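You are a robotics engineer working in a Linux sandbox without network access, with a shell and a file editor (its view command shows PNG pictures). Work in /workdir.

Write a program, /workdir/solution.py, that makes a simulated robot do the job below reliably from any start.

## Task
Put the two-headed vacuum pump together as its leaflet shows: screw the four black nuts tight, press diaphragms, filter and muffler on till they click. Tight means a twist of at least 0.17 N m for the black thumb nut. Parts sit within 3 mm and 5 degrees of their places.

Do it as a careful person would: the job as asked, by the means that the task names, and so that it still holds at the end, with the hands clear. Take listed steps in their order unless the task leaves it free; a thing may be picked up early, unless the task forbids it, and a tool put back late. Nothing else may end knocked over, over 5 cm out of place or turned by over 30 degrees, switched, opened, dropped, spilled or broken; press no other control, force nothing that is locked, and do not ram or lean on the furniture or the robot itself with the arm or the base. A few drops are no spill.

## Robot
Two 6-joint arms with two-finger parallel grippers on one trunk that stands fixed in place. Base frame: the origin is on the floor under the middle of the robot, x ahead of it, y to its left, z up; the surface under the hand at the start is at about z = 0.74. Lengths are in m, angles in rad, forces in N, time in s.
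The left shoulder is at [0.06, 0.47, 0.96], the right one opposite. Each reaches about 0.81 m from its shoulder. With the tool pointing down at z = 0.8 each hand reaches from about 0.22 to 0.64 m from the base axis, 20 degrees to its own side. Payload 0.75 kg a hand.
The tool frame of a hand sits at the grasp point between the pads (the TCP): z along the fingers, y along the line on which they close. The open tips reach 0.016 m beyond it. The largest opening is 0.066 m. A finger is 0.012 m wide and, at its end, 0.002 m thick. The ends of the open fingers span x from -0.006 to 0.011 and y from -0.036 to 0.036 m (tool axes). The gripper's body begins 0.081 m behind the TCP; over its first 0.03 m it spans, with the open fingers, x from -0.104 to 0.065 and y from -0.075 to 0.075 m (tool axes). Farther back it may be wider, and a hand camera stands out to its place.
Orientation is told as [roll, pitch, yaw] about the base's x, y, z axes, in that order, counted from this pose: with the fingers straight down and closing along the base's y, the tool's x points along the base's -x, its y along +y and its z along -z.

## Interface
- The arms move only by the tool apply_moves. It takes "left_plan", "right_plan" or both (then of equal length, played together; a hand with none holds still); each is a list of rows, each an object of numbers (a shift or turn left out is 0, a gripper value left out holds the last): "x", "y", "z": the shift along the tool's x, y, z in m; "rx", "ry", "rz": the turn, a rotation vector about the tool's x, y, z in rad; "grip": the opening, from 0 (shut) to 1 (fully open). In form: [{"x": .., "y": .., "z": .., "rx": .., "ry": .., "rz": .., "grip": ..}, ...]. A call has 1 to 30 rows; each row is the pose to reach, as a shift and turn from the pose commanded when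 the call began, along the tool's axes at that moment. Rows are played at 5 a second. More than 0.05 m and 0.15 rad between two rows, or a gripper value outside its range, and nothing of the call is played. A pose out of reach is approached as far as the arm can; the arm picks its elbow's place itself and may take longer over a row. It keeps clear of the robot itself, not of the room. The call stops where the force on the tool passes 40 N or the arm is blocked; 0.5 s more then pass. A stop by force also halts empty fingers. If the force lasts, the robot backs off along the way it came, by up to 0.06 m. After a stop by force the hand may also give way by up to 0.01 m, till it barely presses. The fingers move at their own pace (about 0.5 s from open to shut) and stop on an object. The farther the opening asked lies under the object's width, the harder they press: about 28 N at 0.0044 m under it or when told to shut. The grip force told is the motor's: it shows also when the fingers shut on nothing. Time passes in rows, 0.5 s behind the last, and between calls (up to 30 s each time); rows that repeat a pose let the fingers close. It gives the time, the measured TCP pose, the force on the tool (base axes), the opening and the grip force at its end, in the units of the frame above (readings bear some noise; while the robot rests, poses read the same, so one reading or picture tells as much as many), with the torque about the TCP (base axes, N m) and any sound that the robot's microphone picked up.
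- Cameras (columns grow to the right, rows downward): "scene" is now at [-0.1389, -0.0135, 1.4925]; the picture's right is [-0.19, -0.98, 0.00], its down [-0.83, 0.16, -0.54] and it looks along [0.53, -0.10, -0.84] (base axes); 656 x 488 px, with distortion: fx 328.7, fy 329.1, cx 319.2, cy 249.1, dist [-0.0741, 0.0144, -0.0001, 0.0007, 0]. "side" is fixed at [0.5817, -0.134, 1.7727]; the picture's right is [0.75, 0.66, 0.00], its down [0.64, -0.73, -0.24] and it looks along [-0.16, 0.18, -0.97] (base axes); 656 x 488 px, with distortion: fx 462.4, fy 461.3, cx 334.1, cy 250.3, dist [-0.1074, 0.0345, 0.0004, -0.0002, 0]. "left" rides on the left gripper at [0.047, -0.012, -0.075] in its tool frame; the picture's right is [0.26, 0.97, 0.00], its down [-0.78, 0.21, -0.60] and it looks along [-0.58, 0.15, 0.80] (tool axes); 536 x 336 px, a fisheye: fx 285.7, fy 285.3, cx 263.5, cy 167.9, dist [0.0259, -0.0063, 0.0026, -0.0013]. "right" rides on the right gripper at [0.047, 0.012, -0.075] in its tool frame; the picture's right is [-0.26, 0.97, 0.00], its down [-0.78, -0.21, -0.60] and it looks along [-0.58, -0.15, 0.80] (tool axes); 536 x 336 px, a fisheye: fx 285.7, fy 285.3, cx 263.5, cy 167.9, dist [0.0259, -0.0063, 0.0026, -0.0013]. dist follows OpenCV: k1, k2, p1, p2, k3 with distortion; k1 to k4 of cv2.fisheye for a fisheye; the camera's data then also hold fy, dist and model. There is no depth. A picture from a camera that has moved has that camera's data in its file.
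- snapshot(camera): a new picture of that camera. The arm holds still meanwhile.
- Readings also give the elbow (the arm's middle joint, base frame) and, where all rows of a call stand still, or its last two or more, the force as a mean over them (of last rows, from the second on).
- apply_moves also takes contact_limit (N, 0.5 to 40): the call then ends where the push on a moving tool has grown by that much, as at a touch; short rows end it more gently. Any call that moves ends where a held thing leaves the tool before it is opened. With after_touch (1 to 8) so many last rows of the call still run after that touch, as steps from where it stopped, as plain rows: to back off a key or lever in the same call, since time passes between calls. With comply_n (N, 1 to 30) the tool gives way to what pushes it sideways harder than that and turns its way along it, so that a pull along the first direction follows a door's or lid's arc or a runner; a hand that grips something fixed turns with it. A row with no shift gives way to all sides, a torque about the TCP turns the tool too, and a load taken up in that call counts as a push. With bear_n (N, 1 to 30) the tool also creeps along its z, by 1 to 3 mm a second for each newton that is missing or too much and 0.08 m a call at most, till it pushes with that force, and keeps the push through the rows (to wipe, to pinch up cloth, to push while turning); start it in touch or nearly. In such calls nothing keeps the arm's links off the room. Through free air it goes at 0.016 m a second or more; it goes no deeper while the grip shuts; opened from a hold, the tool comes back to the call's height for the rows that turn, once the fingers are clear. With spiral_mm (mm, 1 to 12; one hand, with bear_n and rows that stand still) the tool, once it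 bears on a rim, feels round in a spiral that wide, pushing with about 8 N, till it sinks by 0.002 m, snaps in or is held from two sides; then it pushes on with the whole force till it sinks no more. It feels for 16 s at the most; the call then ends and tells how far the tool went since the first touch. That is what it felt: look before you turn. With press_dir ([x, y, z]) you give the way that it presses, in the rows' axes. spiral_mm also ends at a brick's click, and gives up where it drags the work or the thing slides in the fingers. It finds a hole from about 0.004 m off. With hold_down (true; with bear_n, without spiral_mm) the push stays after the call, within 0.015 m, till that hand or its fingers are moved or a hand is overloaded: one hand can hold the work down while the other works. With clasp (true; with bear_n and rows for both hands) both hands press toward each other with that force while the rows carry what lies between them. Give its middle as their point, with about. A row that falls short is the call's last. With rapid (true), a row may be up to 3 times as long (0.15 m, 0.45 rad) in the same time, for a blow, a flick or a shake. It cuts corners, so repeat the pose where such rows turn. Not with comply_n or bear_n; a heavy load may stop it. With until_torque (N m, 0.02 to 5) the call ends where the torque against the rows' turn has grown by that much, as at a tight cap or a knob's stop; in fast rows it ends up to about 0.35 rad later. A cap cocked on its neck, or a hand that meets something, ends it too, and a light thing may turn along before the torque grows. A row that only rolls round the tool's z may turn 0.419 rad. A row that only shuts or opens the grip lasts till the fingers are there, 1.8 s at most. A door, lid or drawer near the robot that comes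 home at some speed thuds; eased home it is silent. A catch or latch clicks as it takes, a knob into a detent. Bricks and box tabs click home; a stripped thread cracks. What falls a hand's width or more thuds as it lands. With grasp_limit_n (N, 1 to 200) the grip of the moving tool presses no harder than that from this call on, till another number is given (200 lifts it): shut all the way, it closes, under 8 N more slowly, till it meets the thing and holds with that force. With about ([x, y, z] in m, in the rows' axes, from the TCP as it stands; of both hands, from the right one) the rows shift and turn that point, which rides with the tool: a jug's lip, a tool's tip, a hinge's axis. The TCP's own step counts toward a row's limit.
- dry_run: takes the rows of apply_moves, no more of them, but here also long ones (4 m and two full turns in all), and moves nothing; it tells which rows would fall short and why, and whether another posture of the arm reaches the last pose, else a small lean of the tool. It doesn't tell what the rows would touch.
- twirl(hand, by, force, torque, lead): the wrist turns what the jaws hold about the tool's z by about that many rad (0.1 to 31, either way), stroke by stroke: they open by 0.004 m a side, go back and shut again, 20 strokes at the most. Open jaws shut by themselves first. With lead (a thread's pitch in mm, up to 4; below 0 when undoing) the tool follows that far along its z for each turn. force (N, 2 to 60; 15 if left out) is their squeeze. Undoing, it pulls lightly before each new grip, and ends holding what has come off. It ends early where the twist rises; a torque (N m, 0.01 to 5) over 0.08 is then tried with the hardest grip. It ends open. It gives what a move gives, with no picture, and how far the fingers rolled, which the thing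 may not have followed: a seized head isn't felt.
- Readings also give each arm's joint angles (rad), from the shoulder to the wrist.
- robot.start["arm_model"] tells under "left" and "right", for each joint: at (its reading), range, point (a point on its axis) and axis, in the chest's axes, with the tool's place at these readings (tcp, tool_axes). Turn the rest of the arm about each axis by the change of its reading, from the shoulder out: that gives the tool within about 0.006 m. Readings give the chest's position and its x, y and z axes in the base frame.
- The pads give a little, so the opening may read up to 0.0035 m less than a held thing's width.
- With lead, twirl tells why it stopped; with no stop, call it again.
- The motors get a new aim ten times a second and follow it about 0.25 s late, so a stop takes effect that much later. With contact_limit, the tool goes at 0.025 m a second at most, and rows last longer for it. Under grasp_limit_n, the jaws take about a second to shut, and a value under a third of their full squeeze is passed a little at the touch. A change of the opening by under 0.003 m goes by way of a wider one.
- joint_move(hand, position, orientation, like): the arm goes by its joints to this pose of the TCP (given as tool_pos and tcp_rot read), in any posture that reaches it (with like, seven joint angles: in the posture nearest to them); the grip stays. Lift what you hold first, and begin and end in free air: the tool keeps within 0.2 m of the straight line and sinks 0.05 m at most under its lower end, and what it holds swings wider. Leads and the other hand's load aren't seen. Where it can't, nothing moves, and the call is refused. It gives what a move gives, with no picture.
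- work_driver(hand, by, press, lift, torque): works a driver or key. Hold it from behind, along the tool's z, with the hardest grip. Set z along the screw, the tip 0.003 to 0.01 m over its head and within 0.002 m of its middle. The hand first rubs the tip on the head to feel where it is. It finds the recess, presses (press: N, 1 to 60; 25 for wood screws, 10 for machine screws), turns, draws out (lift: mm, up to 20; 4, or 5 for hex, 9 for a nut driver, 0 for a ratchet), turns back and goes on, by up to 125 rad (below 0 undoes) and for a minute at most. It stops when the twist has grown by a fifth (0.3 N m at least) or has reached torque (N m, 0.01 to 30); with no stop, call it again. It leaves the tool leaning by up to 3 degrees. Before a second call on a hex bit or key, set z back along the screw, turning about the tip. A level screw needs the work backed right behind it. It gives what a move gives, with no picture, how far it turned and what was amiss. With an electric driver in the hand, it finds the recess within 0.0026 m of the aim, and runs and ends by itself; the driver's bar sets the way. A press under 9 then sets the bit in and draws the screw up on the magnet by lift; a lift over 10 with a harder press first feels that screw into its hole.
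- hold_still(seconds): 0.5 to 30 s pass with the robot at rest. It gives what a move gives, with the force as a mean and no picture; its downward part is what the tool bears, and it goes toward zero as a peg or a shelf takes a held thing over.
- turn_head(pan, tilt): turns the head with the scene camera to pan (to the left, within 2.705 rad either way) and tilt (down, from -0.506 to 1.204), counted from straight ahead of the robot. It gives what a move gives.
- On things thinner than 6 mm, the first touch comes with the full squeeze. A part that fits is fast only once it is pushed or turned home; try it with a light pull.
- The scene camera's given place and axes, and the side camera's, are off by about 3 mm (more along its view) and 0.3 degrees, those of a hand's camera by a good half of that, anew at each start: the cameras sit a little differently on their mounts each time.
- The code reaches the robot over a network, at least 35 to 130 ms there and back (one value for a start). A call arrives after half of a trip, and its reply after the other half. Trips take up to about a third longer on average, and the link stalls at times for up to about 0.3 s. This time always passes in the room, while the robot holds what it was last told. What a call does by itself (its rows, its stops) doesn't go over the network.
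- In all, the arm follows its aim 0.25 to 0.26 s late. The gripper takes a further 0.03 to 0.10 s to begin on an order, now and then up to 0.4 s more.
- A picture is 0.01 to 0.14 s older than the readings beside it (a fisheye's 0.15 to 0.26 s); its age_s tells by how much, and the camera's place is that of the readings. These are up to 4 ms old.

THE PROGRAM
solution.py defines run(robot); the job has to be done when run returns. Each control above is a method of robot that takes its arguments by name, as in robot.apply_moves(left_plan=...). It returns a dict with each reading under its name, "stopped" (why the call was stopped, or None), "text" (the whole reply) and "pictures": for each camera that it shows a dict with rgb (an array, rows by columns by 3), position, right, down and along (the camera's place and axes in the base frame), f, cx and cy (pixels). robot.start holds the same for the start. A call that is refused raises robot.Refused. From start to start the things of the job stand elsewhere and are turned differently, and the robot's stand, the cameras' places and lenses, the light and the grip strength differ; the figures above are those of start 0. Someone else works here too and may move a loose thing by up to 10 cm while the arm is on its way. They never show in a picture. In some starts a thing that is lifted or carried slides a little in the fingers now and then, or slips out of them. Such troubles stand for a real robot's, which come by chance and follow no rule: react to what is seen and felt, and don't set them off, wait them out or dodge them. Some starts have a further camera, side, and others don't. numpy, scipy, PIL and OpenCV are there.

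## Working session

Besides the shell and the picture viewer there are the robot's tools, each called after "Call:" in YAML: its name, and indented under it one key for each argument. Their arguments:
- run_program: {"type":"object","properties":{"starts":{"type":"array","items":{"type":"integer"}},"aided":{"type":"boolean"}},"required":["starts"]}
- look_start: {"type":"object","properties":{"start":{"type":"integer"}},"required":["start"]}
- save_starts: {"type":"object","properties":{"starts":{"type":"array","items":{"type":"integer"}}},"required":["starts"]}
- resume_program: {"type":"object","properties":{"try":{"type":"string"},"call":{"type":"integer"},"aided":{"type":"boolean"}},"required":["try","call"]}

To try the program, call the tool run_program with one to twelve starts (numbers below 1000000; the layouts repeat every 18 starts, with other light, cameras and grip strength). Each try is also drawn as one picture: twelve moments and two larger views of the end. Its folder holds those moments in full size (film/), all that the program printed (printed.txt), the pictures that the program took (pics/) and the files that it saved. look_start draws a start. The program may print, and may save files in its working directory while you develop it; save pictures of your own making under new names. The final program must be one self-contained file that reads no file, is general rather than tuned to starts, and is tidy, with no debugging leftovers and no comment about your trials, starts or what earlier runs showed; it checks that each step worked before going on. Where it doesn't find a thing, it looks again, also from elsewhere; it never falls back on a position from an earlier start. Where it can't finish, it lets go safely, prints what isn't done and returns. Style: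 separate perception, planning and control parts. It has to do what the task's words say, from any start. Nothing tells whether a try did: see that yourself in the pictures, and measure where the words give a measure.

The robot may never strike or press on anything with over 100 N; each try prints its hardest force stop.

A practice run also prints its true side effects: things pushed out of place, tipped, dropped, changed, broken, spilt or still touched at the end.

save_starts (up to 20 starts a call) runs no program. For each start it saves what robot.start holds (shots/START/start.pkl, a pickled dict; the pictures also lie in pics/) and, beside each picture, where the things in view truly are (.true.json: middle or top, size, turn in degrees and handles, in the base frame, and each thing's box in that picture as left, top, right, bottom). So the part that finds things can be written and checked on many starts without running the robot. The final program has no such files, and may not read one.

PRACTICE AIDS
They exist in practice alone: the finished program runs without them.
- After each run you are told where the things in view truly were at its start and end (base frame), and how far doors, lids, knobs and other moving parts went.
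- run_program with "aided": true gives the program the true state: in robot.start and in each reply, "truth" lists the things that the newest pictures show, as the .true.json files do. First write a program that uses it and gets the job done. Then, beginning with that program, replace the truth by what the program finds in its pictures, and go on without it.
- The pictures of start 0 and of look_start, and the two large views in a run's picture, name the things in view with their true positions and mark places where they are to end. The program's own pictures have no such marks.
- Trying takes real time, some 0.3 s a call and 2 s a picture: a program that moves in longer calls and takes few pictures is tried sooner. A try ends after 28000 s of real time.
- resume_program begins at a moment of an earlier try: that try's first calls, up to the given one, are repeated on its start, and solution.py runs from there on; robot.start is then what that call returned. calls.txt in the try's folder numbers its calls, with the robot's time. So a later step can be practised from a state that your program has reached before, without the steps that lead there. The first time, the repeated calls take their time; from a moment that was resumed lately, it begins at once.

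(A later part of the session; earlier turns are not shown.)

```bash
cd /workdir; cat src/d_perception.py
```

```text
# ======================================================================
# Perception
# ======================================================================

FINGER_BLADE = np.array([[6, 1.5, 16], [-6, 1.5, 16], [6, 3, 16], [-6.5, 3, 18], [-18.5, 3, -44.5], [22.5, 2.5, -35],
                         [20.5, 23.5, -43.5], [-20, 22, -45], [-21, 7, -74], [-20, 22, -75]]) * MM
FINGER_KNUCKLE = np.array([[19, 3, -36], [19, 22, -37], [24, 3, -43], [23, 29, -43], [25, 3.5, -65],
                           [21.5, 22, -71.5], [-20, 5, -74.5], [-20, 22, -75], [0, 3, -35], [0, 22, -35]]) * MM


def finger_mask(lens, mount, opening, size, margin):
    """The pixels of a hand's picture that its fingers cover."""
    mask = np.zeros(size, np.uint8)
    share = np.linspace(0, 1, 5)[:, None, None]
    for corners in (FINGER_BLADE, FINGER_KNUCKLE):
        i, j = np.triu_indices(len(corners), 1)
        points = (corners[i] * share + corners[j] * (1 - share)).reshape(-1, 3) + [0, opening / 2, 0]
        for side in (1, -1):
            pixels = lens.project(mount.inv(points * [1, side, 1]))
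            cv2.fillConvexPoly(mask, cv2.convexHull(np.round(pixels).astype(np.int32)), 1)
    return cv2.dilate(mask, cv2.getStructuringElement(cv2.MORPH_ELLIPSE, (2 * margin + 1,) * 2)) > 0


def sample(image, pixels):
    """The image's values at these pixels, interpolated."""
    shape = pixels.shape[:-1]
    flat = pixels.reshape(-1, 2).astype(np.float32)
    count = len(flat)
    flat = np.vstack([flat, np.zeros((-count % 1024, 2), np.float32)]).reshape(-1, 1024, 2)
    values = cv2.remap(image, flat, None, cv2.INTER_LINEAR, borderMode=cv2.BORDER_REPLICATE)
    return values.reshape(-1, *image.shape[2:])[:count].reshape(shape + image.shape[2:])


class Body:
    """A frame whose pose in its parent (or in the room) is known to within some slack.

    The slack is one sigma of three shifts and three turns, or a square root of their covariance.
    """

    def __init__(self, pose, slack=(0,) * 6, parent=None):
        self.pose, self.parent = pose, parent
        self.loosen(slack)

    def loosen(self, slack):
        self.root = np.diag(slack) if np.ndim(slack) == 1 else slack
        self.spread = self.root @ self.root.T

    @property
    def place(self):
        return self.pose if self.parent is None else self.parent.place @ self.pose

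    @property
    def lineage(self):
        return [self] + (self.parent.lineage if self.parent else [])

    def attach(self, parent, slack):
        self.pose, self.parent = (parent.place.inv @ self.place if parent else self.place), parent
        self.loosen(slack)

    def pixel_motion(self, motion, points):
        """How pixels move with this body's three shifts and three turns, given how they move with its points."""
        axes = self.parent.place.R if self.parent else np.eye(3)
        return np.concatenate([motion @ axes, np.cross((points - self.place.p)[:, None], motion) @ axes], -1)


class Item(Body):
    """A part. edges and support tell how many of its edge points were last in view, and the share confirmed."""

    def __init__(self, kind, pose, slack=(0,) * 6, parent=None):
        super().__init__(pose, slack, parent)
        self.kind, self.shape = kind, kind.shape
        self.edges, self.support = 0, 0.0


class View:
    """A picture and the body of its camera."""

    def __init__(self, picture, camera, blind=None):
        self.rgb = picture["rgb"].astype(np.float32)
        self.smooth = cv2.GaussianBlur(self.rgb, (0, 0), 0.6)
        self.lens, self.camera = Lens(picture), camera
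        self.clear = np.zeros(self.rgb.shape[:2], bool)
        self.clear[2:-2, 2:-2] = True
        if blind is not None:
            self.clear &= ~blind

    @property
    def eye(self):
        return self.camera.place.p

    def project(self, points):
        return self.lens.project(self.camera.place.inv(points))

    def rays(self, pixels):
        return self.lens.rays(pixels) @ self.camera.place.R.T

    def shows(self, pixels):
        x, y = np.round(pixels[..., 0]).astype(int), np.round(pixels[..., 1]).astype(int)
        rows, columns = self.clear.shape
        return self.clear[np.clip(y, 0, rows - 1), np.clip(x, 0, columns - 1)]

    def on_plane(self, pixels, height):
        rays, eye = self.rays(pixels), self.eye
        return eye + rays * ((height - eye[2]) / np.minimum(rays[..., 2], -0.05))[..., None]


def cast_scene(eye, items, rays, chord=0.0):
    """For rays from eye: the depth of the first hit, the item hit and the colour to expect."""
    depth, owner = np.full(len(rays), np.inf), np.full(len(rays), -1)
    colour = np.tile(PAINT["mat"], (len(rays), 1))
    for index, item in enumerate(items):
        pose = item.place
        towards = pose(item.shape.middle) - eye
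        near = np.flatnonzero(towards @ towards - (rays @ towards) ** 2 < item.shape.radius ** 2)
        if len(near):
            d, which, face = item.shape.cast(pose.inv(eye), rays[near] @ pose.R, chord)
            first = d < depth[near]
            hit = near[first]
            depth[hit], owner[hit] = d[first], index
            colour[hit] = item.shape.colours[which[first], face[first]]
    return depth, owner, colour


class Edges:
    """The points on the items' edges that the view should show, and the change of colour across each."""

    def __init__(self, view, items, pitch=4.0):
        eye = view.eye
        points, tangents, owner = [np.zeros((0, 3))], [np.zeros((0, 3))], [np.zeros(0, int)]
        for index, item in enumerate(items):
            pose = item.place
            spacing = pitch * np.linalg.norm(pose(item.shape.middle) - eye) / view.lens.focal[0]
            p, t = item.shape.outline(pose.inv(eye), spacing)
            points.append(pose(p))
            tangents.append(t @ pose.R.T)
            owner.append(np.full(len(p), index))
        points, tangents, owner = np.vstack(points), np.vstack(tangents), np.concatenate(owner)
        pixels = view.project(points)
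        ahead = unit(points - eye) @ view.camera.place.R[:, 2] > 0.3
        keep = np.flatnonzero(view.shows(pixels) & ahead)
        reach = np.linalg.norm(points[keep] - eye, axis=1)
        keep = keep[cast_scene(eye, items, unit(points[keep] - eye), 0.05 * MM)[0] > reach - 0.6 * MM]
        self.view, self.points, self.owner, self.pixels = view, points[keep], owner[keep], pixels[keep]
        self.along = unit(view.project(self.points + tangents[keep] * 1e-4) - self.pixels)
        self.normal = self.along[:, ::-1] * [1, -1]
        self.change = np.zeros((len(keep), 3))
        if len(keep):
            beside = np.vstack([self.pixels + 1.2 * self.normal, self.pixels - 1.2 * self.normal])
            colour = cast_scene(eye, items, view.rays(beside))[2]
            self.change = colour[:len(keep)] - colour[len(keep):]

    def keep(self, chosen):
        for name in ("points", "owner", "pixels", "along", "normal", "change"):
            setattr(self, name, getattr(self, name)[chosen])

    def strength(self, gradient):
        """How well colour gradients (point, candidate, rgb) across the edges agree with the expected change."""
        size = np.linalg.norm(self.change, axis=1)[:, None]
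        signed = np.einsum("nkc,nc->nk", gradient, unit(self.change))
        plain = np.linalg.norm(gradient, axis=-1)
        return np.where(size > 110, np.maximum(signed, 0), np.maximum(signed, 0.7 * plain))

    def match(self, width):
        """The offset along each normal to the likeliest edge in the picture, and its weight."""
        if not len(self.owner):
            return np.zeros(0), np.zeros(0)
        steps = np.arange(-width - 1.0, width + 1.01, 0.5)
        line = self.pixels[:, None] + steps[None, :, None] * self.normal[:, None]
        profile = sum(sample(self.view.smooth, line + s * self.along[:, None]) for s in (-1.0, 0.0, 1.0)) / 3
        strength = self.strength(profile[:, 2:] - profile[:, :-2])
        left, mid, right, offsets = strength[:, :-2], strength[:, 1:-1], strength[:, 2:], steps[2:-2]
        peak = (mid >= left) & (mid > right) & (mid > 3.0) & self.view.shows(line[:, 2:-2])
        score = peak * np.sqrt(np.minimum(mid, 60)) * np.exp(-(offsets / width) ** 2)
        rows, best = np.arange(len(score)), score.argmax(1)
        left, mid, right = left[rows, best], mid[rows, best], right[rows, best]
        offset = offsets[best] + 0.25 * (left - right) / np.minimum(left - 2 * mid + right, -1e-6)
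        found = score[rows, best] > 0
        return np.where(found, offset, 0.0), found * np.minimum(mid / 20, 1.0)

    def motion(self, items, bodies):
        """How each pixel moves as each body moves: (point, 2, body, 6)."""
        view = self.view
        slope = np.stack([view.project(self.points + d) - self.pixels for d in np.eye(3) * 1e-5], -1) / 1e-5
        result = np.zeros((len(self.owner), 2, len(bodies), 6))
        for index, body in enumerate(bodies):
            sign = (np.array([body in item.lineage for item in items], int) - (body in view.camera.lineage))[self.owner]
            own = sign != 0
            result[own, :, index] = body.pixel_motion(slope[own], self.points[own]) * sign[own, None, None]
        return result


def fit(views, items, searches=(6, 3, 2)):
    """Adjusts the cameras and the items, each within its slack, till the edges agree with the pictures."""
    lineages = [body for thing in [view.camera for view in views] + items for body in thing.lineage]
    bodies = [body for body in dict.fromkeys(lineages) if body.root.any()]
    starts, roots = [body.pose for body in bodies], np.array([body.root for body in bodies])
    state = np.zeros(6 * len(bodies))
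    for search in searches:
        edges = [Edges(view, items) for view in views]
        offset, weight = map(np.concatenate, zip(*[e.match(search) for e in edges]))
        slope = np.concatenate([np.einsum("nu,nubk->nbk", e.normal, e.motion(items, bodies)) for e in edges])
        slope = np.einsum("nbk,bkj->nbj", slope, roots).reshape(len(offset), len(state))
        step = np.zeros(len(state))
        for width in np.geomspace(search * 0.7, max(0.5, search * 0.2), 5):
            w = weight / (1 + ((offset - slope @ step) / width) ** 2) ** 2
            spread = np.linalg.inv(slope.T @ (slope * w[:, None]) + np.eye(len(state)))
            step = spread @ (slope.T @ (w * offset) - state)
        state += step
        for index, body in enumerate(bodies):
            own = slice(6 * index, 6 * index + 6)
            body.pose = starts[index].moved(body.root @ state[own])
            body.spread = body.root @ spread[own, own] @ body.root.T
    confirmed = (weight > 0.2) & (np.abs(offset - slope @ step) < 1.0)
    owner = np.concatenate([e.owner for e in edges])
    for index, item in enumerate(items):
        item.edges = int((owner == index).sum())
        item.support = confirmed[owner == index].mean() if item.edges else 0.0


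def scan(view, items, body, steps):
    """Tries these steps on a body and keeps the one with which the edges agree best."""
    edges = Edges(view, items, 6.0)
    moving = np.flatnonzero(np.abs(edges.motion(items, [body])).sum((1, 2, 3)) > 0)
    if len(moving) < 6:
        return
    edges.keep(moving[::max(1, len(moving) // 250)])
    pixels = edges.pixels[:, None] + np.einsum("nuk,sk->nsu", edges.motion(items, [body])[:, :, 0], steps)
    soft, across = cv2.GaussianBlur(view.rgb, (0, 0), 1.3), 1.5 * edges.normal[:, None]
    strength = edges.strength(sample(soft, pixels + across) - sample(soft, pixels - across))
    score = np.where(view.shows(pixels), np.sqrt(np.minimum(strength, 70)), 2.0).sum(0)
    body.pose = body.pose.moved(steps[score.argmax()])


def grid(*ranges):
    """All combinations of values; each range is (half its width, its step)."""
    axes = [np.arange(-round(width / step), round(width / step) + 1) * step for width, step in ranges]
    return np.stack(np.meshgrid(*axes, indexing="ij"), -1).reshape(-1, len(ranges))


def sweep_aim(view, items, body, angle):
    """Finds the aim of the camera that this body carries, when it may be off by this angle."""
    turns = grid((angle, 0.009), (angle, 0.009), (angle * 0.6, 0.035)) @ view.camera.place.R.T
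    scan(view, items, body, np.hstack([np.cross(view.eye - body.pose.p, turns), turns]))
```

```bash
cd /workdir; cat src/e_planning.py
```

```text
# ======================================================================
# Planning
# ======================================================================

JOINTS = [0, 1, 3, 4, 5, 6]
WRIST_TO_TCP = 0.2
EASY_REACH, FULL_REACH = 0.575, 0.592
TIP = np.array([6.0, 0.0, 16.0]) * MM


class ArmModel:
    """An arm's kinematics, and a running estimate of how far its tool truly lies from where it is read.

    That offset is taken as linear in errors of the joints, of the tool's mount and of the base, and in sag;
    a last term holds what is left, and fades as the hand moves on.
    """
    LEFTOVER = np.array([0.7 * MM] * 3 + [0.004] * 3)

    def __init__(self, start, side):
        model, chest = start["arm_model"][side], np.array(start["chest position"])
        self.zero, self.limits = np.array(model["at"])[JOINTS], np.array(model["range"])[JOINTS]
        self.points, self.axes = np.array(model["point"])[JOINTS] + chest, unit(np.array(model["axis"])[JOINTS])
        self.home = Pose(model["tcp"] + chest, orthonormal(np.array(model["tool_axes"]).T))
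        self.shoulder = self.points[1]
        sigma = np.r_[[0.04] * 6, [0.03] * 4, [3 * MM] * 3, [0.01] * 3, [4 * MM] * 3, [0.01] * 3, self.LEFTOVER]
        self.errors, self.doubt = np.zeros(len(sigma)), np.diag(sigma ** 2)
        for q in ([0.3, 0.8, 0.8, 0, 1.1, 0], [0.8, 0.5, 1.2, 0, 1.4, 0.7], [0.8, 0.9, 0.7, 0, 1.0, 0]):
            shift = self.terms(*self.forward(np.array(q)))[:3]
            gain = self.doubt @ shift.T @ np.linalg.inv(shift @ self.doubt @ shift.T + np.eye(3) * (9 * MM) ** 2)
            self.doubt -= gain @ shift @ self.doubt

    def forward(self, q):
        """The tool's pose as it would be read, and the Jacobian."""
        R, t, axes, points = np.eye(3), np.zeros(3), np.empty((6, 3)), np.empty((6, 3))
        for i, (axis, point) in enumerate(zip(self.axes, self.points)):
            axes[i], points[i] = R @ axis, R @ point + t
            R = R @ turn(axis * (q[i] - self.zero[i]))
            t = points[i] - R @ point
        pose = Pose(t, R) @ self.home
        return pose, np.vstack([np.cross(axes, pose.p - points).T, axes.T])

    @staticmethod
    def terms(pose, jacobian):
        sag = jacobian[:, 1:5] * jacobian[2, 1:5] * [1, 1, 4, 4]
        return np.hstack([jacobian, sag, np.kron(np.eye(2), pose.R), np.eye(6), np.eye(6)])

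    def offset(self, q):
        """The step from the read pose to the true one, and its covariance."""
        terms = self.terms(*self.forward(q))
        return terms @ self.errors, terms @ self.doubt @ terms.T

    def learn(self, q, offset, spread):
        """Takes over what a picture has told of the offset."""
        terms = self.terms(*self.forward(q))
        before = terms @ self.doubt @ terms.T
        gain = self.doubt @ terms.T @ np.linalg.inv(before)
        self.errors = self.errors + gain @ (offset - terms @ self.errors)
        self.doubt = self.doubt - gain @ (before - spread) @ gain.T

    def fade(self, travel):
        kept = np.r_[np.ones(len(self.errors) - 6), [np.exp(-travel / 0.12)] * 6]
        self.errors = self.errors * kept
        self.doubt = self.doubt * np.outer(kept, kept)
        self.doubt[-6:, -6:] += np.diag((1 - kept[-6:] ** 2) * self.LEFTOVER ** 2 + (0.12 * self.LEFTOVER) ** 2)

    def heading(self, point):
        return np.arctan2(point[1] - self.shoulder[1], point[0] - self.shoulder[0])

    def stretch(self, pose):
        return np.linalg.norm(pose.p - WRIST_TO_TCP * pose.R[:, 2] - self.shoulder)

    def solve(self, target, guess=None, true=True):
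        """The joint readings that put the tool at this pose (true, or as read), or None."""
        if self.stretch(target) > 0.63:
            return None
        if guess is None:
            swing = (self.heading(target.p) - self.heading(self.home.p)) * self.axes[0, 2]
            guess = [self.zero[0] + swing, 0.7, 1.0, 0.0, 1.1, 0.0]
        q = np.array(guess, float)
        for _ in range(25):
            pose, jacobian = self.forward(q)
            miss = (pose.moved(self.terms(pose, jacobian) @ self.errors) if true else pose).step_to(target)
            if np.abs(miss).max() < 2e-5:
                q[5] = wrap(q[5])
                return q if np.all((q > self.limits[:, 0] + 0.05) & (q < self.limits[:, 1] - 0.05)) else None
            step = np.linalg.solve(jacobian.T @ jacobian + 1e-6 * np.eye(6), jacobian.T @ miss)
            q += step * min(1.0, 0.5 / np.abs(step).max())
            q[2] = max(q[2], 0.35)
        return None

    def strain(self, target):
        """A cost for how awkward this pose is to the arm; infinite out of reach."""
        q = self.solve(target)
        if q is None:
            return np.inf
        stretch = self.stretch(self.forward(q)[0])
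        if stretch > FULL_REACH or q[4] < 0.25:
            return np.inf
        return (max(0.0, stretch - EASY_REACH) / 0.01) ** 2 + (max(0.0, 0.6 - q[4]) / 0.2) ** 2


def box_points(x, y, z, pitch):
    """Points over the faces of a box (mm)."""
    cells = np.stack(np.meshgrid(*[np.linspace(a, b, int((b - a) / pitch) + 2) for a, b in (x, y, z)]), -1)
    cells = cells.reshape(-1, 3)
    return cells[np.any((cells == cells.min(0)) | (cells == cells.max(0)), 1)] * MM


def finger_points():
    slices = []
    for back in np.r_[0:36:3, 36:97:6]:
        x = (-6 - 0.3 * back, 6 + 0.38 * back) if back < 70 else (-24, 26)
        slices.append(box_points(x, (0, min(28, 3 + 0.4 * back)), (16 - back, 16 - back), 4))
    return np.unique(np.vstack(slices), axis=0)


FINGER = finger_points()
HAND_BODY = np.vstack([box_points((-22, 22), (-75, 75), (-106, -81), 8), box_points((44, 66), (-24, 24), (-97, -77), 8),
                       box_points((-48, 22), (-22, 22), (-160, -106), 14),
                       box_points((-104, -60), (-22, 22), (-150, -105), 12)])


def crowding(tool, opening, obstacles, table):
    """A cost for how near the hand comes to other things; infinite where it would touch one."""
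    finger = FINGER + [0, opening / 2, 0]
    fingers = np.vstack([finger, finger * [1, -1, 1]])
    ends = fingers[:, 2] > 3 * MM
    cost = 0.0
    for points, least in ((fingers[ends], 0.8 * MM), (fingers[~ends], 2.5 * MM), (HAND_BODY, 6 * MM)):
        points = tool(points)
        gaps = [points[:, 2].min() - table] if least > 5 * MM else []
        for item in obstacles:
            local = item.place.inv(points)
            near = np.all((local > item.shape.low - 0.015) & (local < item.shape.high + 0.015), 1)
            if near.any():
                gaps.append(item.shape.distance(local[near]).min())
        for gap in gaps:
            cost += np.inf if gap < least else (max(0.0, least + 6 * MM - gap) / (3 * MM)) ** 2
    return cost


def grip_pose(kind, tilt, heading):
    """The tool's pose in the frame of a part that it holds, leaning by tilt and pointing along heading."""
    R = turn([0, -tilt, 0]) @ TOOL_DOWN
    over_axis = R @ (TIP * [0.8 * min(1.0, tilt / 0.5), 1, 1])
    return level((0, 0, 0), heading) @ Pose([-over_axis[0], 0, kind.tips - (R @ TIP)[2]], R)


def open_width(kind):
    return min(0.066, kind.width + 14 * MM)


def backed_off(tool, distance):
    """The pose from which the hand comes to this one: above it and a little behind."""
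    return tool.shifted(distance * unit(UP - tool.R[:, 2]))


def headings(kind, model, pose):
    """The headings (in the part's frame) along which the hand may hold a part that stands at this pose."""
    ahead = wrap(model.heading(pose.p) - pose.yaw)
    if not kind.period:
        return ahead + np.radians(np.arange(-72, 73, 12))
    return [h for h in (kind.across, kind.across - np.pi) if abs(wrap(h - ahead)) < 2.0]


def grip_options(model, kind, pose, tilt, obstacles, table, rise):
    """(cost, heading) for each way to hold a part at this pose, with room to lift it by rise."""
    options = []
    for heading in headings(kind, model, pose):
        tool = pose @ grip_pose(kind, tilt, heading)
        cost = 0.6 * wrap(heading + pose.yaw - model.heading(pose.p)) ** 2 + model.strain(tool.shifted(rise * UP))
        for part_cost in (lambda: model.strain(tool), lambda: crowding(tool, open_width(kind), obstacles, table),
                          lambda: crowding(backed_off(tool, 0.015), open_width(kind), obstacles, table)):
            if np.isfinite(cost):
                cost += part_cost()
        if np.isfinite(cost):
            options.append((cost, heading))
    return options


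class Transfer:
    """One carry: the tool's pose in the part's frame, and the pose at which the part is let go."""

    def __init__(self, cost, grip, goal):
        self.cost, self.grip, self.goal = cost, grip, goal


def plan_transfer(model, item, goal, obstacles, table, rise):
    """The best way for an arm to carry an item to a goal, or None."""
    kind, best = item.kind, None
    for tilt in np.radians(np.arange(8, 49, 4)):
        lean_cost = (tilt / 0.25) ** 2
        if best and best.cost < lean_cost:
            break
        takes = grip_options(model, kind, item.place, tilt, obstacles, table, 0.03)
        gives = grip_options(model, kind, goal, tilt, obstacles, table, rise) if takes else []
        for take_cost, take in takes:
            for give_cost, give in gives:
                cost = lean_cost + take_cost + give_cost
                if (not kind.period or abs(wrap(give - take, kind.period)) < 1e-6) and (not best or cost < best.cost):
                    best = Transfer(cost, grip_pose(kind, tilt, take), goal @ level((0, 0, 0), give - take))
    return best
```

```bash
cd /workdir; cat src/f_control.py src/g_job.py
```

```text
# ======================================================================
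# Control
# ======================================================================

FULL_OPENING = 0.066
ROW_TIME = 0.2
STIFFNESS = np.array([90.0, 170.0, 350.0, 20.0, 50.0, 15.0])


def eased(rows):
    """Shares of a move, row by row, with a soft start and end."""
    s = np.arange(1, rows + 1) / rows
    return s * s * (3 - 2 * s)


class Arm:
    """Moves one arm. Its joints stick and sag, so each is told to go farther by the lag that it shows."""

    def __init__(self, robot, side):
        self.robot, self.side = robot, side
        self.model = ArmModel(robot.start, side)
        self.tool, self.reading = Body(Pose()), None
        self.trim, self.push = np.zeros((2, 6)), np.zeros(6)
        self.take_in(robot.start)
        self.camera = Body(self.reading.inv @ camera_pose(robot.start["pictures"][side]), parent=self.tool)
        self.order, self.adrift = self.q + self.lag(self.q).mean(0), True

    def take_in(self, reply):
        """Updates what is known of the arm from a reply."""
        value = {name: reply[f"{self.side}_{name}"] for name in
                 ("tool_pos", "tcp_rot", "joint angles", "grip_width", "force", "wrist_torque")}
        reading = Pose(value["tool_pos"], Rotation.from_euler("xyz", value["tcp_rot"]).as_matrix() @ TOOL_DOWN)
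        q = np.array(value["joint angles"])[JOINTS]
        pose, jacobian = self.model.forward(q)
        weight = np.array([3.0] * 3 + [1e-3] * 3) / np.array([1e-3] * 3 + [1e-3] * 3)
        slope = jacobian * weight[:, None]
        self.q = q + np.linalg.solve(slope.T @ slope + np.eye(6), slope.T @ (pose.step_to(reading) * weight))
        if self.reading is not None:
            self.model.fade(span(self.reading, reading))
        self.reading, self.opening, self.reply = reading, value["grip_width"], reply
        self.wrench = np.r_[value["force"], value["wrist_torque"]]
        self.tool.pose = reading.moved(self.model.offset(self.q)[0])

    def lag(self, q):
        """By how much the order leads each joint as it turns down (first row) and up (second row)."""
        lever = abs(self.model.forward(q)[1][2, 1])
        return self.trim + 1e-3 * np.array([[-2.0, -17 - 54 * lever, -14.0, -2.0, -3.0, -2.0],
                                            [2.3, 5 - 17 * lever, -1.0, 2.5, 2.0, 2.0]])

    def play(self, orders, opening=None, **options):
        """Sends joint orders, one a row, as tool moves. Returns whether they were played to their end."""
        poses = [self.model.forward(self.order)[0]]
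        rows = [self.order]
        for order in orders:
            pose = self.model.forward(order)[0]
            step = poses[-1].step_to(pose)
            count = int(max(np.linalg.norm(step[:3]) / 0.045, np.linalg.norm(step[3:]) / 0.13)) + 1
            between = list(np.linspace(rows[-1], order, count + 1)[1:-1])
            poses += [self.model.forward(q)[0] for q in between] + [pose]
            rows += between + [order]
        for first in range(0, len(rows) - 1, 30):
            plan = []
            for pose in poses[first + 1:first + 31]:
                local = poses[first].inv @ pose
                plan.append(dict(zip(("x", "y", "z", "rx", "ry", "rz"), np.r_[local.p, turn_vector(local.R)].tolist())))
                if opening is not None:
                    plan[-1]["grip"] = float(np.clip(opening / FULL_OPENING, 0, 1))
            self.take_in(self.robot.apply_moves(**{self.side + "_plan": plan}, **options))
            self.order = rows[first + len(plan)]
            if self.reply["stopped"]:
                self.order, self.push, self.adrift = self.q + self.lag(self.q).mean(0), np.zeros(6), True
                return False
        return True

    def follow(self, path, free=True, lead_in=0, rest=0, push=None, **options):
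        """Takes the joints along a path of readings; with push, they are told to go farther by so much."""
        low, high = self.lag(self.q)
        share = np.clip((self.order - self.push - self.q - low) / (high - low), 0, 1)
        orders, before = [], self.q
        if lead_in:
            share = np.clip(share + (path[len(path) // 3] - before) / 0.7e-3, 0, 1)
            orders = [before + low + share * (high - low) + self.push] * lead_in
        pushes = np.linspace(self.push, np.zeros(6) if push is None else push, len(path) + 1)[1:]
        for q, self.push in zip(path, pushes):
            share = np.clip(share + (q - before) / 0.7e-3, 0, 1)
            low, high = self.lag(q)
            orders.append(q + low + share * (high - low) + self.push)
            before = q
        done = self.play(orders + orders[-1:] * rest, **options)
        if done and free and not self.adrift:
            self.trim += 0.15 * np.clip(path[-1] - self.q, -0.005, 0.005) * np.array([share == 0, share == 1])
        return done

    def joints_for(self, pose, near=None):
        q = self.model.solve(pose, self.q if near is None else near)
        if q is None:
            raise Trouble("a pose is out of reach")
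        return q

    def glide(self, target, speed=0.08, **options):
        """Moves the tool along a straight line to a true pose."""
        start, goal = self.model.forward(self.q)[0], self.joints_for(target)
        step = start.step_to(self.model.forward(goal)[0])
        path = [self.q]
        for s in eased(int(span(self.tool.pose, target) / (speed * ROW_TIME)) + 1):
            q = self.model.solve(start.moved(s * step), path[-1], true=False)
            path.append(self.q + s * (goal - self.q) if q is None else q)
        return self.follow(path[1:], **options)

    def trace(self, poses, **options):
        """Moves the tool through these true poses, one a row."""
        path = [self.q]
        for pose in poses:
            path.append(self.joints_for(pose, path[-1]))
        return self.follow(path[1:], **options)

    def swing(self, target, **options):
        """Moves by the joints, through free air."""
        goal = self.joints_for(target)
        rows = max(np.linalg.norm(target.p - self.tool.pose.p) / 0.028, np.abs(goal - self.q).max() / 0.1)
        done = self.follow([self.q + s * (goal - self.q) for s in eased(int(rows) + 2)], free=False, **options)
        if self.adrift:
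            self.anchor(goal)
        return done

    def anchor(self, q):
        """Gives the arm an absolute order, so that it is known again what the next rows start from."""
        pose = self.model.forward(q)[0]
        angles = Rotation.from_matrix(pose.R @ TOOL_DOWN).as_euler("xyz")
        self.take_in(self.robot.joint_move(hand=self.side, position=pose.p.tolist(), orientation=angles.tolist(),
                                           like=np.insert(q, 2, 0.0).tolist()))
        self.order, self.push, self.adrift = q, np.zeros(6), False

    def miss(self, target, focus):
        """The step that would bring the tool to the target, taken at the point focus (in the tool's frame)."""
        return np.r_[target(focus) - self.tool.pose(focus), self.tool.pose.step_to(target)[3:]]

    def settle(self, target, tolerance, focus=TIP * [0, 1, 1], tries=3):
        """Corrects the pose in small steps, by the light joints where they can do it."""
        for _ in range(tries):
            miss = self.miss(target, focus)
            if np.all(np.abs(miss) < tolerance):
                return True
            jacobian = self.model.forward(self.q)[1]
            jacobian[:3] += np.cross(jacobian[3:].T, self.tool.pose.R @ focus).T
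            slope = jacobian / tolerance[:, None]
            for free in ([0, 3, 4, 5], [0, 1, 3, 4, 5], range(6)):
                step = np.zeros(6)
                step[free] = np.linalg.solve(slope[:, free].T @ slope[:, free] + np.eye(len(free)) / 0.03 ** 2,
                                             slope[:, free].T @ (miss / tolerance))
                if np.abs(miss / tolerance - slope @ step).max() < 0.6:
                    break
            if not self.follow([self.q + step], rest=1):
                break
        return bool(np.all(np.abs(self.miss(target, focus)) < tolerance))

    def yielding(self, wrench):
        """How much farther the joints must be told to go to press with this force and torque."""
        return self.model.forward(self.q)[1].T @ wrench / STIFFNESS

    def grip(self, opening, **options):
        self.play([self.order], opening, **options)

    def view(self):
        picture = self.robot.snapshot(camera=self.side)["pictures"][self.side]
        self.tool.loosen(np.linalg.cholesky(self.model.offset(self.q)[1]))
        blind = finger_mask(Lens(picture), self.camera.pose, self.opening, picture["rgb"].shape[:2], 7)
        return View(picture, self.camera, blind)

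    def learn(self):
        """Keeps what the last fit has told of the tool's true pose."""
        self.model.learn(self.q, self.reading.step_to(self.tool.pose), self.tool.spread)
        self.tool.loosen(np.zeros(6))

# ======================================================================
# The job
# ======================================================================

LYING = np.array([2 * MM, 2 * MM, 0, 0, 0, 0.035])
HELD = np.array([1.5 * MM, 1.0 * MM, 1.5 * MM, 0.015, 0.04, 0.015])
SEATED = np.array([0.4 * MM, 0.4 * MM, 1.0 * MM, 0, 0, 0.005])
ROUGH = np.array([1.5 * MM, 1.5 * MM, 1.5 * MM, 0.03, 0.03, 0.03])
FINE = np.array([0.6 * MM, 0.6 * MM, 2.0 * MM, 0.025, 0.025, 0.01])


def slack_for(kind, slack):
    return slack * np.r_[[1] * 5, kind.period > 0]


class Job:
    def __init__(self, robot):
        self.robot = robot
        self.arms = {side: Arm(robot, side) for side in ("left", "right")}
        self.items, self.drive, self.table = [], None, 0.74

    def others(self, item):
        return [other for other in self.items if other is not item]

    def look(self, *arms, searches=(6, 3, 2), sweep=0.0):
        views = [arm.view() for arm in arms]
        if sweep:
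            sweep_aim(views[0], self.items, arms[0].tool, sweep)
        fit(views, self.items, searches)
        for arm in arms:
            arm.learn()
        return views

    def clear_height(self, arm):
        hang = [arm.tool.pose.p[2] - item.place.p[2] for item in self.items if item.parent is arm.tool]
        top = max(item.place.p[2] + item.shape.high[2] for item in self.items if item.parent is not arm.tool)
        return top + 0.02 + max(hang + [0.02])

    def travel(self, arm, target, opening=None):
        """Up, across and down to a pose."""
        height = self.clear_height(arm)

        def above(pose):
            rise = max(0.0, height - pose.p[2])
            return pose.shifted(rise * UP - 0.25 * rise * unit(pose.R[:, 2] * [1, 1, 0]))

        if arm.tool.pose.p[2] < height - 0.01:
            arm.glide(above(arm.tool.pose), 0.12, free=False)
        arm.swing(above(target), opening=opening, rest=int(target.p[2] >= height))
        if target.p[2] < height:
            arm.glide(target, 0.1, rest=1)

    def park(self, arm):
        side = np.sign(arm.model.shoulder[1])
        self.travel(arm, Pose([0.3, side * 0.34, self.table + 0.26], TOOL_DOWN), FULL_OPENING)

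    def calibrate(self, arm):
        centre = self.drive.pose.p
        for number, (back, height, swing, tilt) in enumerate(((0.17, 0.2, 0.0, 0.1), (0.11, 0.15, -0.5, 0.4),
                                                              (0.11, 0.15, 0.5, 0.4))):
            R = about_z(arm.model.heading(centre) + swing)
            self.travel(arm, Pose(centre + R @ [-back, 0, height], R @ turn([0, -tilt, 0]) @ TOOL_DOWN))
            self.look(arm, searches=(10, 6, 3, 2), sweep=0.04 if number else 0.12)

    def pick(self, arm, item, grip):
        kind = item.kind
        self.travel(arm, backed_off(item.place @ grip, 0.04), open_width(kind))
        self.look(arm, searches=(10, 6, 3, 2))
        arm.glide(backed_off(item.place @ grip, 0.014), 0.05, rest=1)
        self.look(arm)
        arm.glide((item.place @ grip).shifted(3 * MM * UP), 0.04, lead_in=1)
        arm.settle(item.place @ grip, ROUGH)
        self.look(arm)
        arm.grip(0.0)
        item.attach(arm.tool, HELD)
        arm.glide(arm.tool.pose.shifted(0.03 * UP), 0.06, lead_in=1, rest=1)
        self.look(arm)

    def enter(self, arm, item, goal, mouth):
        """Brings a held part over its pins and lowers it till it has passed their ends, mouth above the goal."""
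        def tool_at(height):
            return goal.shifted(height * UP) @ item.pose.inv

        self.travel(arm, tool_at(mouth + 0.012))
        for _ in range(6):
            self.look(arm)
            arm.glide(tool_at(mouth + 4 * MM), 0.03, lead_in=1, rest=1)
            self.look(arm, searches=(4, 2))
            arm.settle(tool_at(mouth + 3 * MM), FINE, item.pose.p)
            arm.glide(tool_at(mouth - 7 * MM), 0.015, free=False, lead_in=1, rest=1)
            self.look(arm, searches=(4, 2))
            if item.place.p[2] - goal.p[2] < mouth - 2.5 * MM:
                return True
            arm.glide(tool_at(mouth + 9 * MM), 0.04, free=False, lead_in=1, rest=1)
        return False

    def release(self, arm, item, goal):
        arm.follow([arm.q] * 2, free=False)
        arm.grip(open_width(item.kind))
        item.attach(self.drive, slack_for(item.kind, SEATED))
        item.pose = self.drive.pose.inv @ goal
        arm.glide(backed_off(arm.tool.pose, 0.04), 0.06, free=False, lead_in=1, rest=1)
        self.look(arm)
```

```bash
cd /workdir; cat dev/base.py dev/tools.py dev/devlog.py dev/x3.py dev/x2.py dev/build.py dev/plan1.py dev/sheet.py; cat shots/12/pics/000_scene.true.json | head -c 3500; ls shots/12/pics; ls start0/pics
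```

```text
import glob,pickle,sys,json,time,os
sys.path.insert(0,'/workdir/dev')
for _f in sorted(glob.glob('/workdir/src/*.py')): exec(compile(open(_f).read(),_f,'exec'))
exec(compile(open('/workdir/dev/tools.py').read(),'tools.py','exec'))
import glob,pickle,sys,json,time,os
sys.path.insert(0,'/workdir/dev')
from sheet import sheet
np.set_printoptions(precision=2,suppress=True,linewidth=190)
def overlay(view,items,scale=1):
    im=cv2.resize(view.rgb[:,:,::-1].astype(np.uint8),None,fx=scale,fy=scale,interpolation=cv2.INTER_CUBIC)
    E=Edges(view,items)
    o,w=E.match(2)
    for p,a,b in zip(E.pixels,o,w):
        c=(0,255,255) if b>0.2 and abs(a)<1 else (255,0,255)
        cv2.circle(im,tuple(np.round(((p+.5)*scale-.5)*16).astype(int)),int(8*min(scale,2)),c,-1,cv2.LINE_AA,4)
    return np.ascontiguousarray(im[::-1,::-1]) if view.lens.fisheye else im
KINDS={k.name:k for k in (DRIVE,PLATE,BLUE_HEAD,RED_HEAD,PIPE,DIAPHRAGM,NUT,FILTER,MUFFLER)}
def true_pose(t): return level([t['centre'][0],t['centre'][1],t['foot_top_z'][0]],np.radians(t['yaw']+90))
def mm6(v): return np.r_[v[:3]*1e3,np.degrees(v[3:])].round(1)
def start_of(n): return pickle.load(open(f'/workdir/shots/{n}/start.pkl','rb'))
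def truth_of(n):
    T={}
    for f in glob.glob(f'/workdir/shots/{n}/pics/*.true.json'):
        for t in json.load(open(f))['things']: T[t['name'],tuple(t['centre'])]=t
    return list(T.values())

class Spy:
    """counts calls, keeps replies"""
    def __init__(s,robot): s._r=robot; s.start=robot.start; s.Refused=robot.Refused; s.n=0; s.truth=None; s.t=0; s.log=[]
    def __getattr__(s,name):
        f=getattr(s._r,name)
        def call(**kw):
            r=f(**kw)
            if name!='snapshot':
                s.n+=1; s.t=r['time_s']
                ex=[l for l in r['text'].split('\n') if l and not l.startswith(('time_s','left_','right_','chest','head','left joints','right joints'))]
                if ex or r['stopped']: print(f'   ! call {s.n} t={s.t}',r['stopped'],ex)
            if r.get('truth'): s.truth=r['truth']
            return r
        return call
SHOT=[0]
_look=Job.look
def look(self,*arms,**kw):
    before=[a.tool.pose for a in arms]
    views=_look(self,*arms,**kw)
    for v,a,b in zip(views,arms,before):
        cv2.imwrite(f'v{SHOT[0]:03d}.png',overlay(v,self.items,1.5)); 
        held=[i for i in self.items if i.parent is a.tool]
        print(f' look v{SHOT[0]:03d} c{self.robot.n} t{self.robot.t} {a.side[0]} jump',mm6(b.step_to(a.tool.pose)),'off',mm6(a.reading.step_to(a.tool.pose)),' '.join(f'{i.kind.name.split()[-1][:4]}{i.edges}:{i.support:.2f}' for i in self.items if i.edges>15),
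              *[f'| held {mm6(np.r_[i.pose.p,0,0,0])[:3]} at {mm6(Pose().step_to(self.drive.pose.inv@i.place))} sd {mm6(np.sqrt(np.diag(i.spread)))}' for i in held],flush=True)
        SHOT[0]+=1
    return views
Job.look=look
LAGS=[]
_follow=Arm.follow
def follow(self,path,**kw):
    q0=self.q
    r=_follow(self,path,**kw)
    LAGS.append((self.side,q0,path[-1],self.order,self.q,self.wrench,self.push,kw.get('free',True),len(path),self.model.forward(self.q)[1]))
    if VERBOSE[0]: print(f'    {self.side[0]} n{len(path)} dq',((path[-1]-q0)*1e3).round(0),'miss',((path[-1]-self.q)*1e3).round(1),mm6(self.reading.step_to(self.model.forward(path[-1])[0]))[:3],'F',self.wrench,self.opening)
    return r
Arm.follow=follow
VERBOSE=[1]
def truth_items(job,T):
    for t in T:
        if t['name'] in KINDS:
            k=KINDS[t['name']]; job.items.append(Item(k,true_pose(t),slack_for(k,LYING)*(k is not DRIVE)))
    job.drive=[i for i in job.items if i.kind is DRIVE][0]
def tell(job,name):
    T=job.robot.truth; T=T['things'] if isinstance(T,dict) else T
    print('   TRUTH',[(t['name'][-5:],t['centre'],t['foot_top_z'],t['yaw'],t['tilt']) for t in T or [] if name in t['name']])
def save(job):
    pickle.dump(LAGS,open('lags.pkl','wb'))

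def run(robot):
    robot=Spy(robot); job=Job(robot); VERBOSE[0]=0
    T=robot.start['truth']; truth_items(job,T['things'] if isinstance(T,dict) else T)
    L,R=job.arms['left'],job.arms['right']
    job.park(L); job.calibrate(R)
    arm=R
    def seat(x,y,z): return job.drive.pose@level(np.array([x,y,z])*MM)
    try:
      for kind,z,top in((DIAPHRAGM,61.5,68),(PLATE,66,100),(BLUE_HEAD,76,100)):
        it=min([i for i in job.items if i.kind is kind],key=lambda i:i.pose.p[1])
        P=plan_transfer(arm.model,it,seat(0,-BLOCK_Y,z),job.others(it),0.74,0.04); print(kind.name,P.cost,180-np.degrees(P.grip.lean))
        job.pick(arm,it,P.grip); print('width',arm.opening)
        print('entered',job.enter(arm,it,P.goal,(top-z)*MM))
        arm.glide(P.goal@it.pose.inv,0.03,free=False,push=arm.yielding(np.array([0,0,-4,0,0,0])),rest=1); job.look(arm)
        job.release(arm,it,P.goal); tell(job,kind.name); print(it.pose.p*1e3)
      it=min([i for i in job.items if i.kind is NUT],key=lambda i:i.pose.p[1])
      stud=seat(40,-BLOCK_Y,88); tilt=0.45; az=arm.model.heading(stud.p); A=0.7
      grip=grip_pose(NUT,tilt,0); it.pose=level(it.pose.p,arm.model.heading(it.pose.p))
      job.pick(arm,it,grip); print('width',arm.opening)
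      def at(h,z): return level(stud.p+z*UP,az+h)
      job.travel(arm,at(A,.024)@it.pose.inv); job.look(arm)
      arm.glide(at(A,.016)@it.pose.inv,0.03,lead_in=1,rest=1); job.look(arm)
      arm.settle(at(A,.015)@it.pose.inv,FINE,it.pose.p); job.look(arm)
      def nut():
          T=robot.truth; T=T['things'] if isinstance(T,dict) else T
          return [(t['centre'],t['foot_top_z'],t['yaw'],t['tilt']) for t in T if 'nut' in t['name'] and t['centre'][2]>0.78 or 'drive' in t['name']]
      print(nut()); VERBOSE[0]=1
      arm.glide(at(A,.005)@it.pose.inv,0.015,free=False,lead_in=1,rest=1); job.look(arm); print(nut())
      print('CHECKPOINT',robot.n)
      for k in range(14):
          z=it.place.p[2]-stud.p[2]; hold=it.pose.inv
          arm.trace([at(A-2*A*s,z-.004)@hold for s in eased(14)],free=False,rest=1); job.look(arm); print('STROKE',k,nut())
          z=it.place.p[2]-stud.p[2]
          arm.grip(0.032); it.attach(job.drive,slack_for(NUT,SEATED)); it.pose=job.drive.pose.inv@at(A,z)
          arm.trace([at(-A+2*A*s,z)@grip for s in eased(14)],free=False,rest=1); job.look(arm); print('   back',nut(),it.pose.p*1e3)
          arm.grip(0.0); it.attach(arm.tool,slack_for(NUT,HELD))
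    finally: save(job)

def run(robot):
    R=Arm(robot,'right')
    def tp(p,head,tilt,roll=0): return Pose(p,about_z(head)@turn([0,-tilt,0])@TOOL_DOWN@about_z(roll))
    R.swing(tp([0.50,-0.12,0.93],0.67,0.2)); R.glide(tp([0.50,-0.12,0.90],0.67,0.2))
    p0=R.reading;q0=R.q
    def show(n): print(n,(p0.R.T@(R.reading.p-p0.p)*1e3).round(1),(p0.R.T@p0.step_to(R.reading)[3:]*1e3).round(0),'q',((R.q-q0)*1e3).round(1),'F',R.wrench,R.reply['time_s'])
    def call(n,rows): R.take_in(robot.apply_moves(right_plan=rows)); show(n)
    for i in range(6): call('zero',[{'x':0.}])
    for i in range(3): call('zero5',[{'x':0.}]*5)
    for i in range(3): R.take_in(robot.hold_still(seconds=0.7)); show('hold')
    for i in range(14): call('y+.3',[{'y':0.0003}])
    for i in range(14): call('y-.3',[{'y':-0.0003}])
    for i in range(14): call('x+.4',[{'x':0.0004}])
    for i in range(14): call('x-.4',[{'x':-0.0004}])
    for i in range(8): call('rz',[{'rz':0.002}])
import sys,glob
src=''.join(open(f).read() for f in sorted(glob.glob('/workdir/src/*.py')))
if len(sys.argv)>1:
    src+='\n\n'+open('/workdir/dev/tools.py').read()+''.join(open('/workdir/dev/'+f).read() for f in sys.argv[1:])
open('/workdir/solution.py','w').write(src)
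compile(src,'solution.py','exec')
from base import *
def clear(tool,opening,obst):
    finger = FINGER + [0, opening / 2, 0]
    P=tool(np.vstack([finger, finger * [1, -1, 1],HAND_BODY]))
    return min([tool(HAND_BODY)[:,2].min()-.74]+[it.shape.distance(it.place.inv(P)).min() for it in obst if np.linalg.norm(it.pose.p-tool.p)<.3])
for n in range(18):
    st=start_of(n); M={h:ArmModel(st,h) for h in('left','right')}
    items=[Item(KINDS[t['name']],true_pose(t)) for t in truth_of(n) if t['name'] in KINDS]
    for it in [i for i in items if i.kind is PLATE and abs(i.pose.p[1]+.025)<0.18]:
        sg=np.sign(it.pose.p[1]+0.025); h='left' if sg>0 else 'right'
        D=[i for i in items if i.kind is DRIVE]
        s=''
        for slide in(0,-15,-30):
            s+=' | '+' '.join('%4.1f'%(1e3*clear(it.pose@level([slide*MM,0,0])@grip_pose(PLATE,np.radians(t),0),0.063,D)) for t in(0,12,20,28,40))
        print(n,h[0],it.pose.p[:2].round(3).tolist(),round(np.degrees(it.pose.yaw)),s)
    for it in [i for i in items if i.kind is DIAPHRAGM and abs(i.pose.p[1]+.025)<0.14]:
        sg=np.sign(it.pose.p[1]+0.025); h='left' if sg>0 else 'right'; ob=[i for i in items if i is not it]
        out=[]
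        for lim in(0.58,0.59,0.6):
          for rolls in((0,),(-15,0,15)):
            best=(-1,)
            for t in range(24,60,4):
                for a in range(20,101,8):
                  for r in rolls:
                    g=grip_pose(DIAPHRAGM,np.radians(t),0); g=g.swung(g([0,0,.01]),g.R[:,2]*np.radians(r))
                    tool=level(it.pose.p,-sg*np.radians(a))@g
                    if M[h].stretch(tool)<lim: best=max(best,(round(1e3*clear(tool,0.024,ob),1).item(),t,a,r))
            out.append(best)
        print('    diaphragm',n,h[0],it.pose.p[:2].round(3).tolist(),out)
import sys,glob,cv2,numpy as np
def sheet(ims,out,cols=3,scale=1.0,labels=None):
    ims=[cv2.resize(i,None,fx=scale,fy=scale,interpolation=cv2.INTER_CUBIC if scale>=1 else cv2.INTER_AREA) for i in ims]
    h=max(i.shape[0] for i in ims);w=max(i.shape[1] for i in ims)
    ims=[cv2.copyMakeBorder(i,0,h-i.shape[0],0,w-i.shape[1],cv2.BORDER_CONSTANT) for i in ims]
    if labels:
        for i,l in zip(ims,labels): cv2.putText(i,str(l),(4,16),0,0.55,(0,255,255),1,cv2.LINE_AA)
    while len(ims)%cols: ims.append(np.zeros_like(ims[0]))
    cv2.imwrite(out,np.vstack([np.hstack(ims[i:i+cols]) for i in range(0,len(ims),cols)]))
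if __name__=='__main__':
    cols=int(sys.argv[1]);scale=float(sys.argv[2]);fs=sys.argv[3:]
    ims=[cv2.imread(f) for f in fs]
    ims=[np.ascontiguousarray(i[::-1,::-1]) if i.shape[0]==336 else i for i in ims]
    sheet(ims,'/workdir/dev/out/a.png',cols,scale,[f.split('/')[-1][:-4] for f in fs])
{"time_s": 0.0, "things": [{"name": "valve plate", "centre": [0.542, 0.153, 0.745], "size": [0.056, 0.1, 0.01], "yaw": -100.0, "tilt": 0, "foot_top_z": [0.74, 0.75], "box": [197, 223, 219, 250]}, {"name": "blue pump head", "centre": [0.507, -0.283, 0.752], "size": [0.056, 0.1, 0.025], "yaw": -98.0, "tilt": 0, "foot_top_z": [0.74, 0.765], "box": [326, 202, 347, 227]}, {"name": "valve plate", "centre": [0.519, -0.201, 0.745], "size": [0.056, 0.1, 0.01], "yaw": -86.0, "tilt": 0, "foot_top_z": [0.74, 0.75], "box": [300, 204, 326, 231]}, {"name": "red pump head", "centre": [0.57, 0.243, 0.752], "size": [0.056, 0.1, 0.025], "yaw": -81.0, "tilt": 0, "foot_top_z": [0.74, 0.765], "box": [169, 223, 193, 251]}, {"name": "link pipe", "centre": [0.443, -0.04, 0.753], "size": [0.125, 0.017, 0.026], "yaw": -88.0, "tilt": 0, "foot_top_z": [0.74, 0.766], "box": [251, 235, 290, 253]}, {"name": "pump diaphragm", "centre": [0.64, 0.161, 0.747], "size": [0.044, 0.044, 0.014], "yaw": -94.0, "tilt": 0, "foot_top_z": [0.74, 0.754], "box": [198, 211, 211, 221]}, {"name": "black thumb nut", "centre": [0.341, -0.016, 0.747], "size": [0.024, 0.024, 0.015], "yaw": -115.0, "tilt": 0, "foot_top_z": [0.74, 0.755], "box": [266, 267, 274, 276]}, {"name": "black thumb nut", "centre": [0.439, 0.068, 0.747], "size": [0.024, 0.024, 0.015], "yaw": -93.0, "tilt": 0, "foot_top_z": [0.74, 0.755], "box": [234, 249, 242, 257]}, {"name": "pump diaphragm", "centre": [0.67, -0.189, 0.747], "size": [0.044, 0.044, 0.014], "yaw":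 -82.0, "tilt": 0, "foot_top_z": [0.74, 0.754], "box": [292, 185, 296, 194]}, {"name": "black thumb nut", "centre": [0.395, -0.126, 0.747], "size": [0.024, 0.024, 0.015], "yaw": -60.0, "tilt": 0, "foot_top_z": [0.74, 0.755], "box": [297, 245, 305, 253]}, {"name": "black thumb nut", "centre": [0.306, -0.064, 0.747], "size": [0.024, 0.024, 0.015], "yaw": -64.0, "tilt": 0, "foot_top_z": [0.74, 0.755], "box": [284, 274, 293, 282]}, {"name": "inlet filter", "centre": [0.606, -0.307, 0.76], "size": [0.024, 0.024, 0.04], "yaw": -122.0, "tilt": 0, "foot_top_z": [0.74, 0.78], "box": [330, 185, 337, 197]}, {"name": "exhaust muffler", "centre": [0.664, 0.254, 0.755], "size": [0.021, 0.021, 0.031], "yaw": -76.0, "tilt": 0, "foot_top_z": [0.74, 0.771], "box": [171, 209, 181, 219]}, {"name": "pump drive", "centre": [0.54, -0.025, 0.79], "size": [0.21, 0.108, 0.1], "yaw": -90.0, "tilt": 0, "foot_top_z": [0.74, 0.84], "box": [226, 195, 295, 244]}]}000_left.json
000_left.png
000_left.true.json
000_right.json
000_right.png
000_right.true.json
000_scene.json
000_scene.png
000_scene.true.json
000_side.json
000_side.png
000_side.true.json
000_left.json
000_left.png
000_right.json
000_right.png
000_scene.json
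000_scene.png
000_side.json
000_side.png
```

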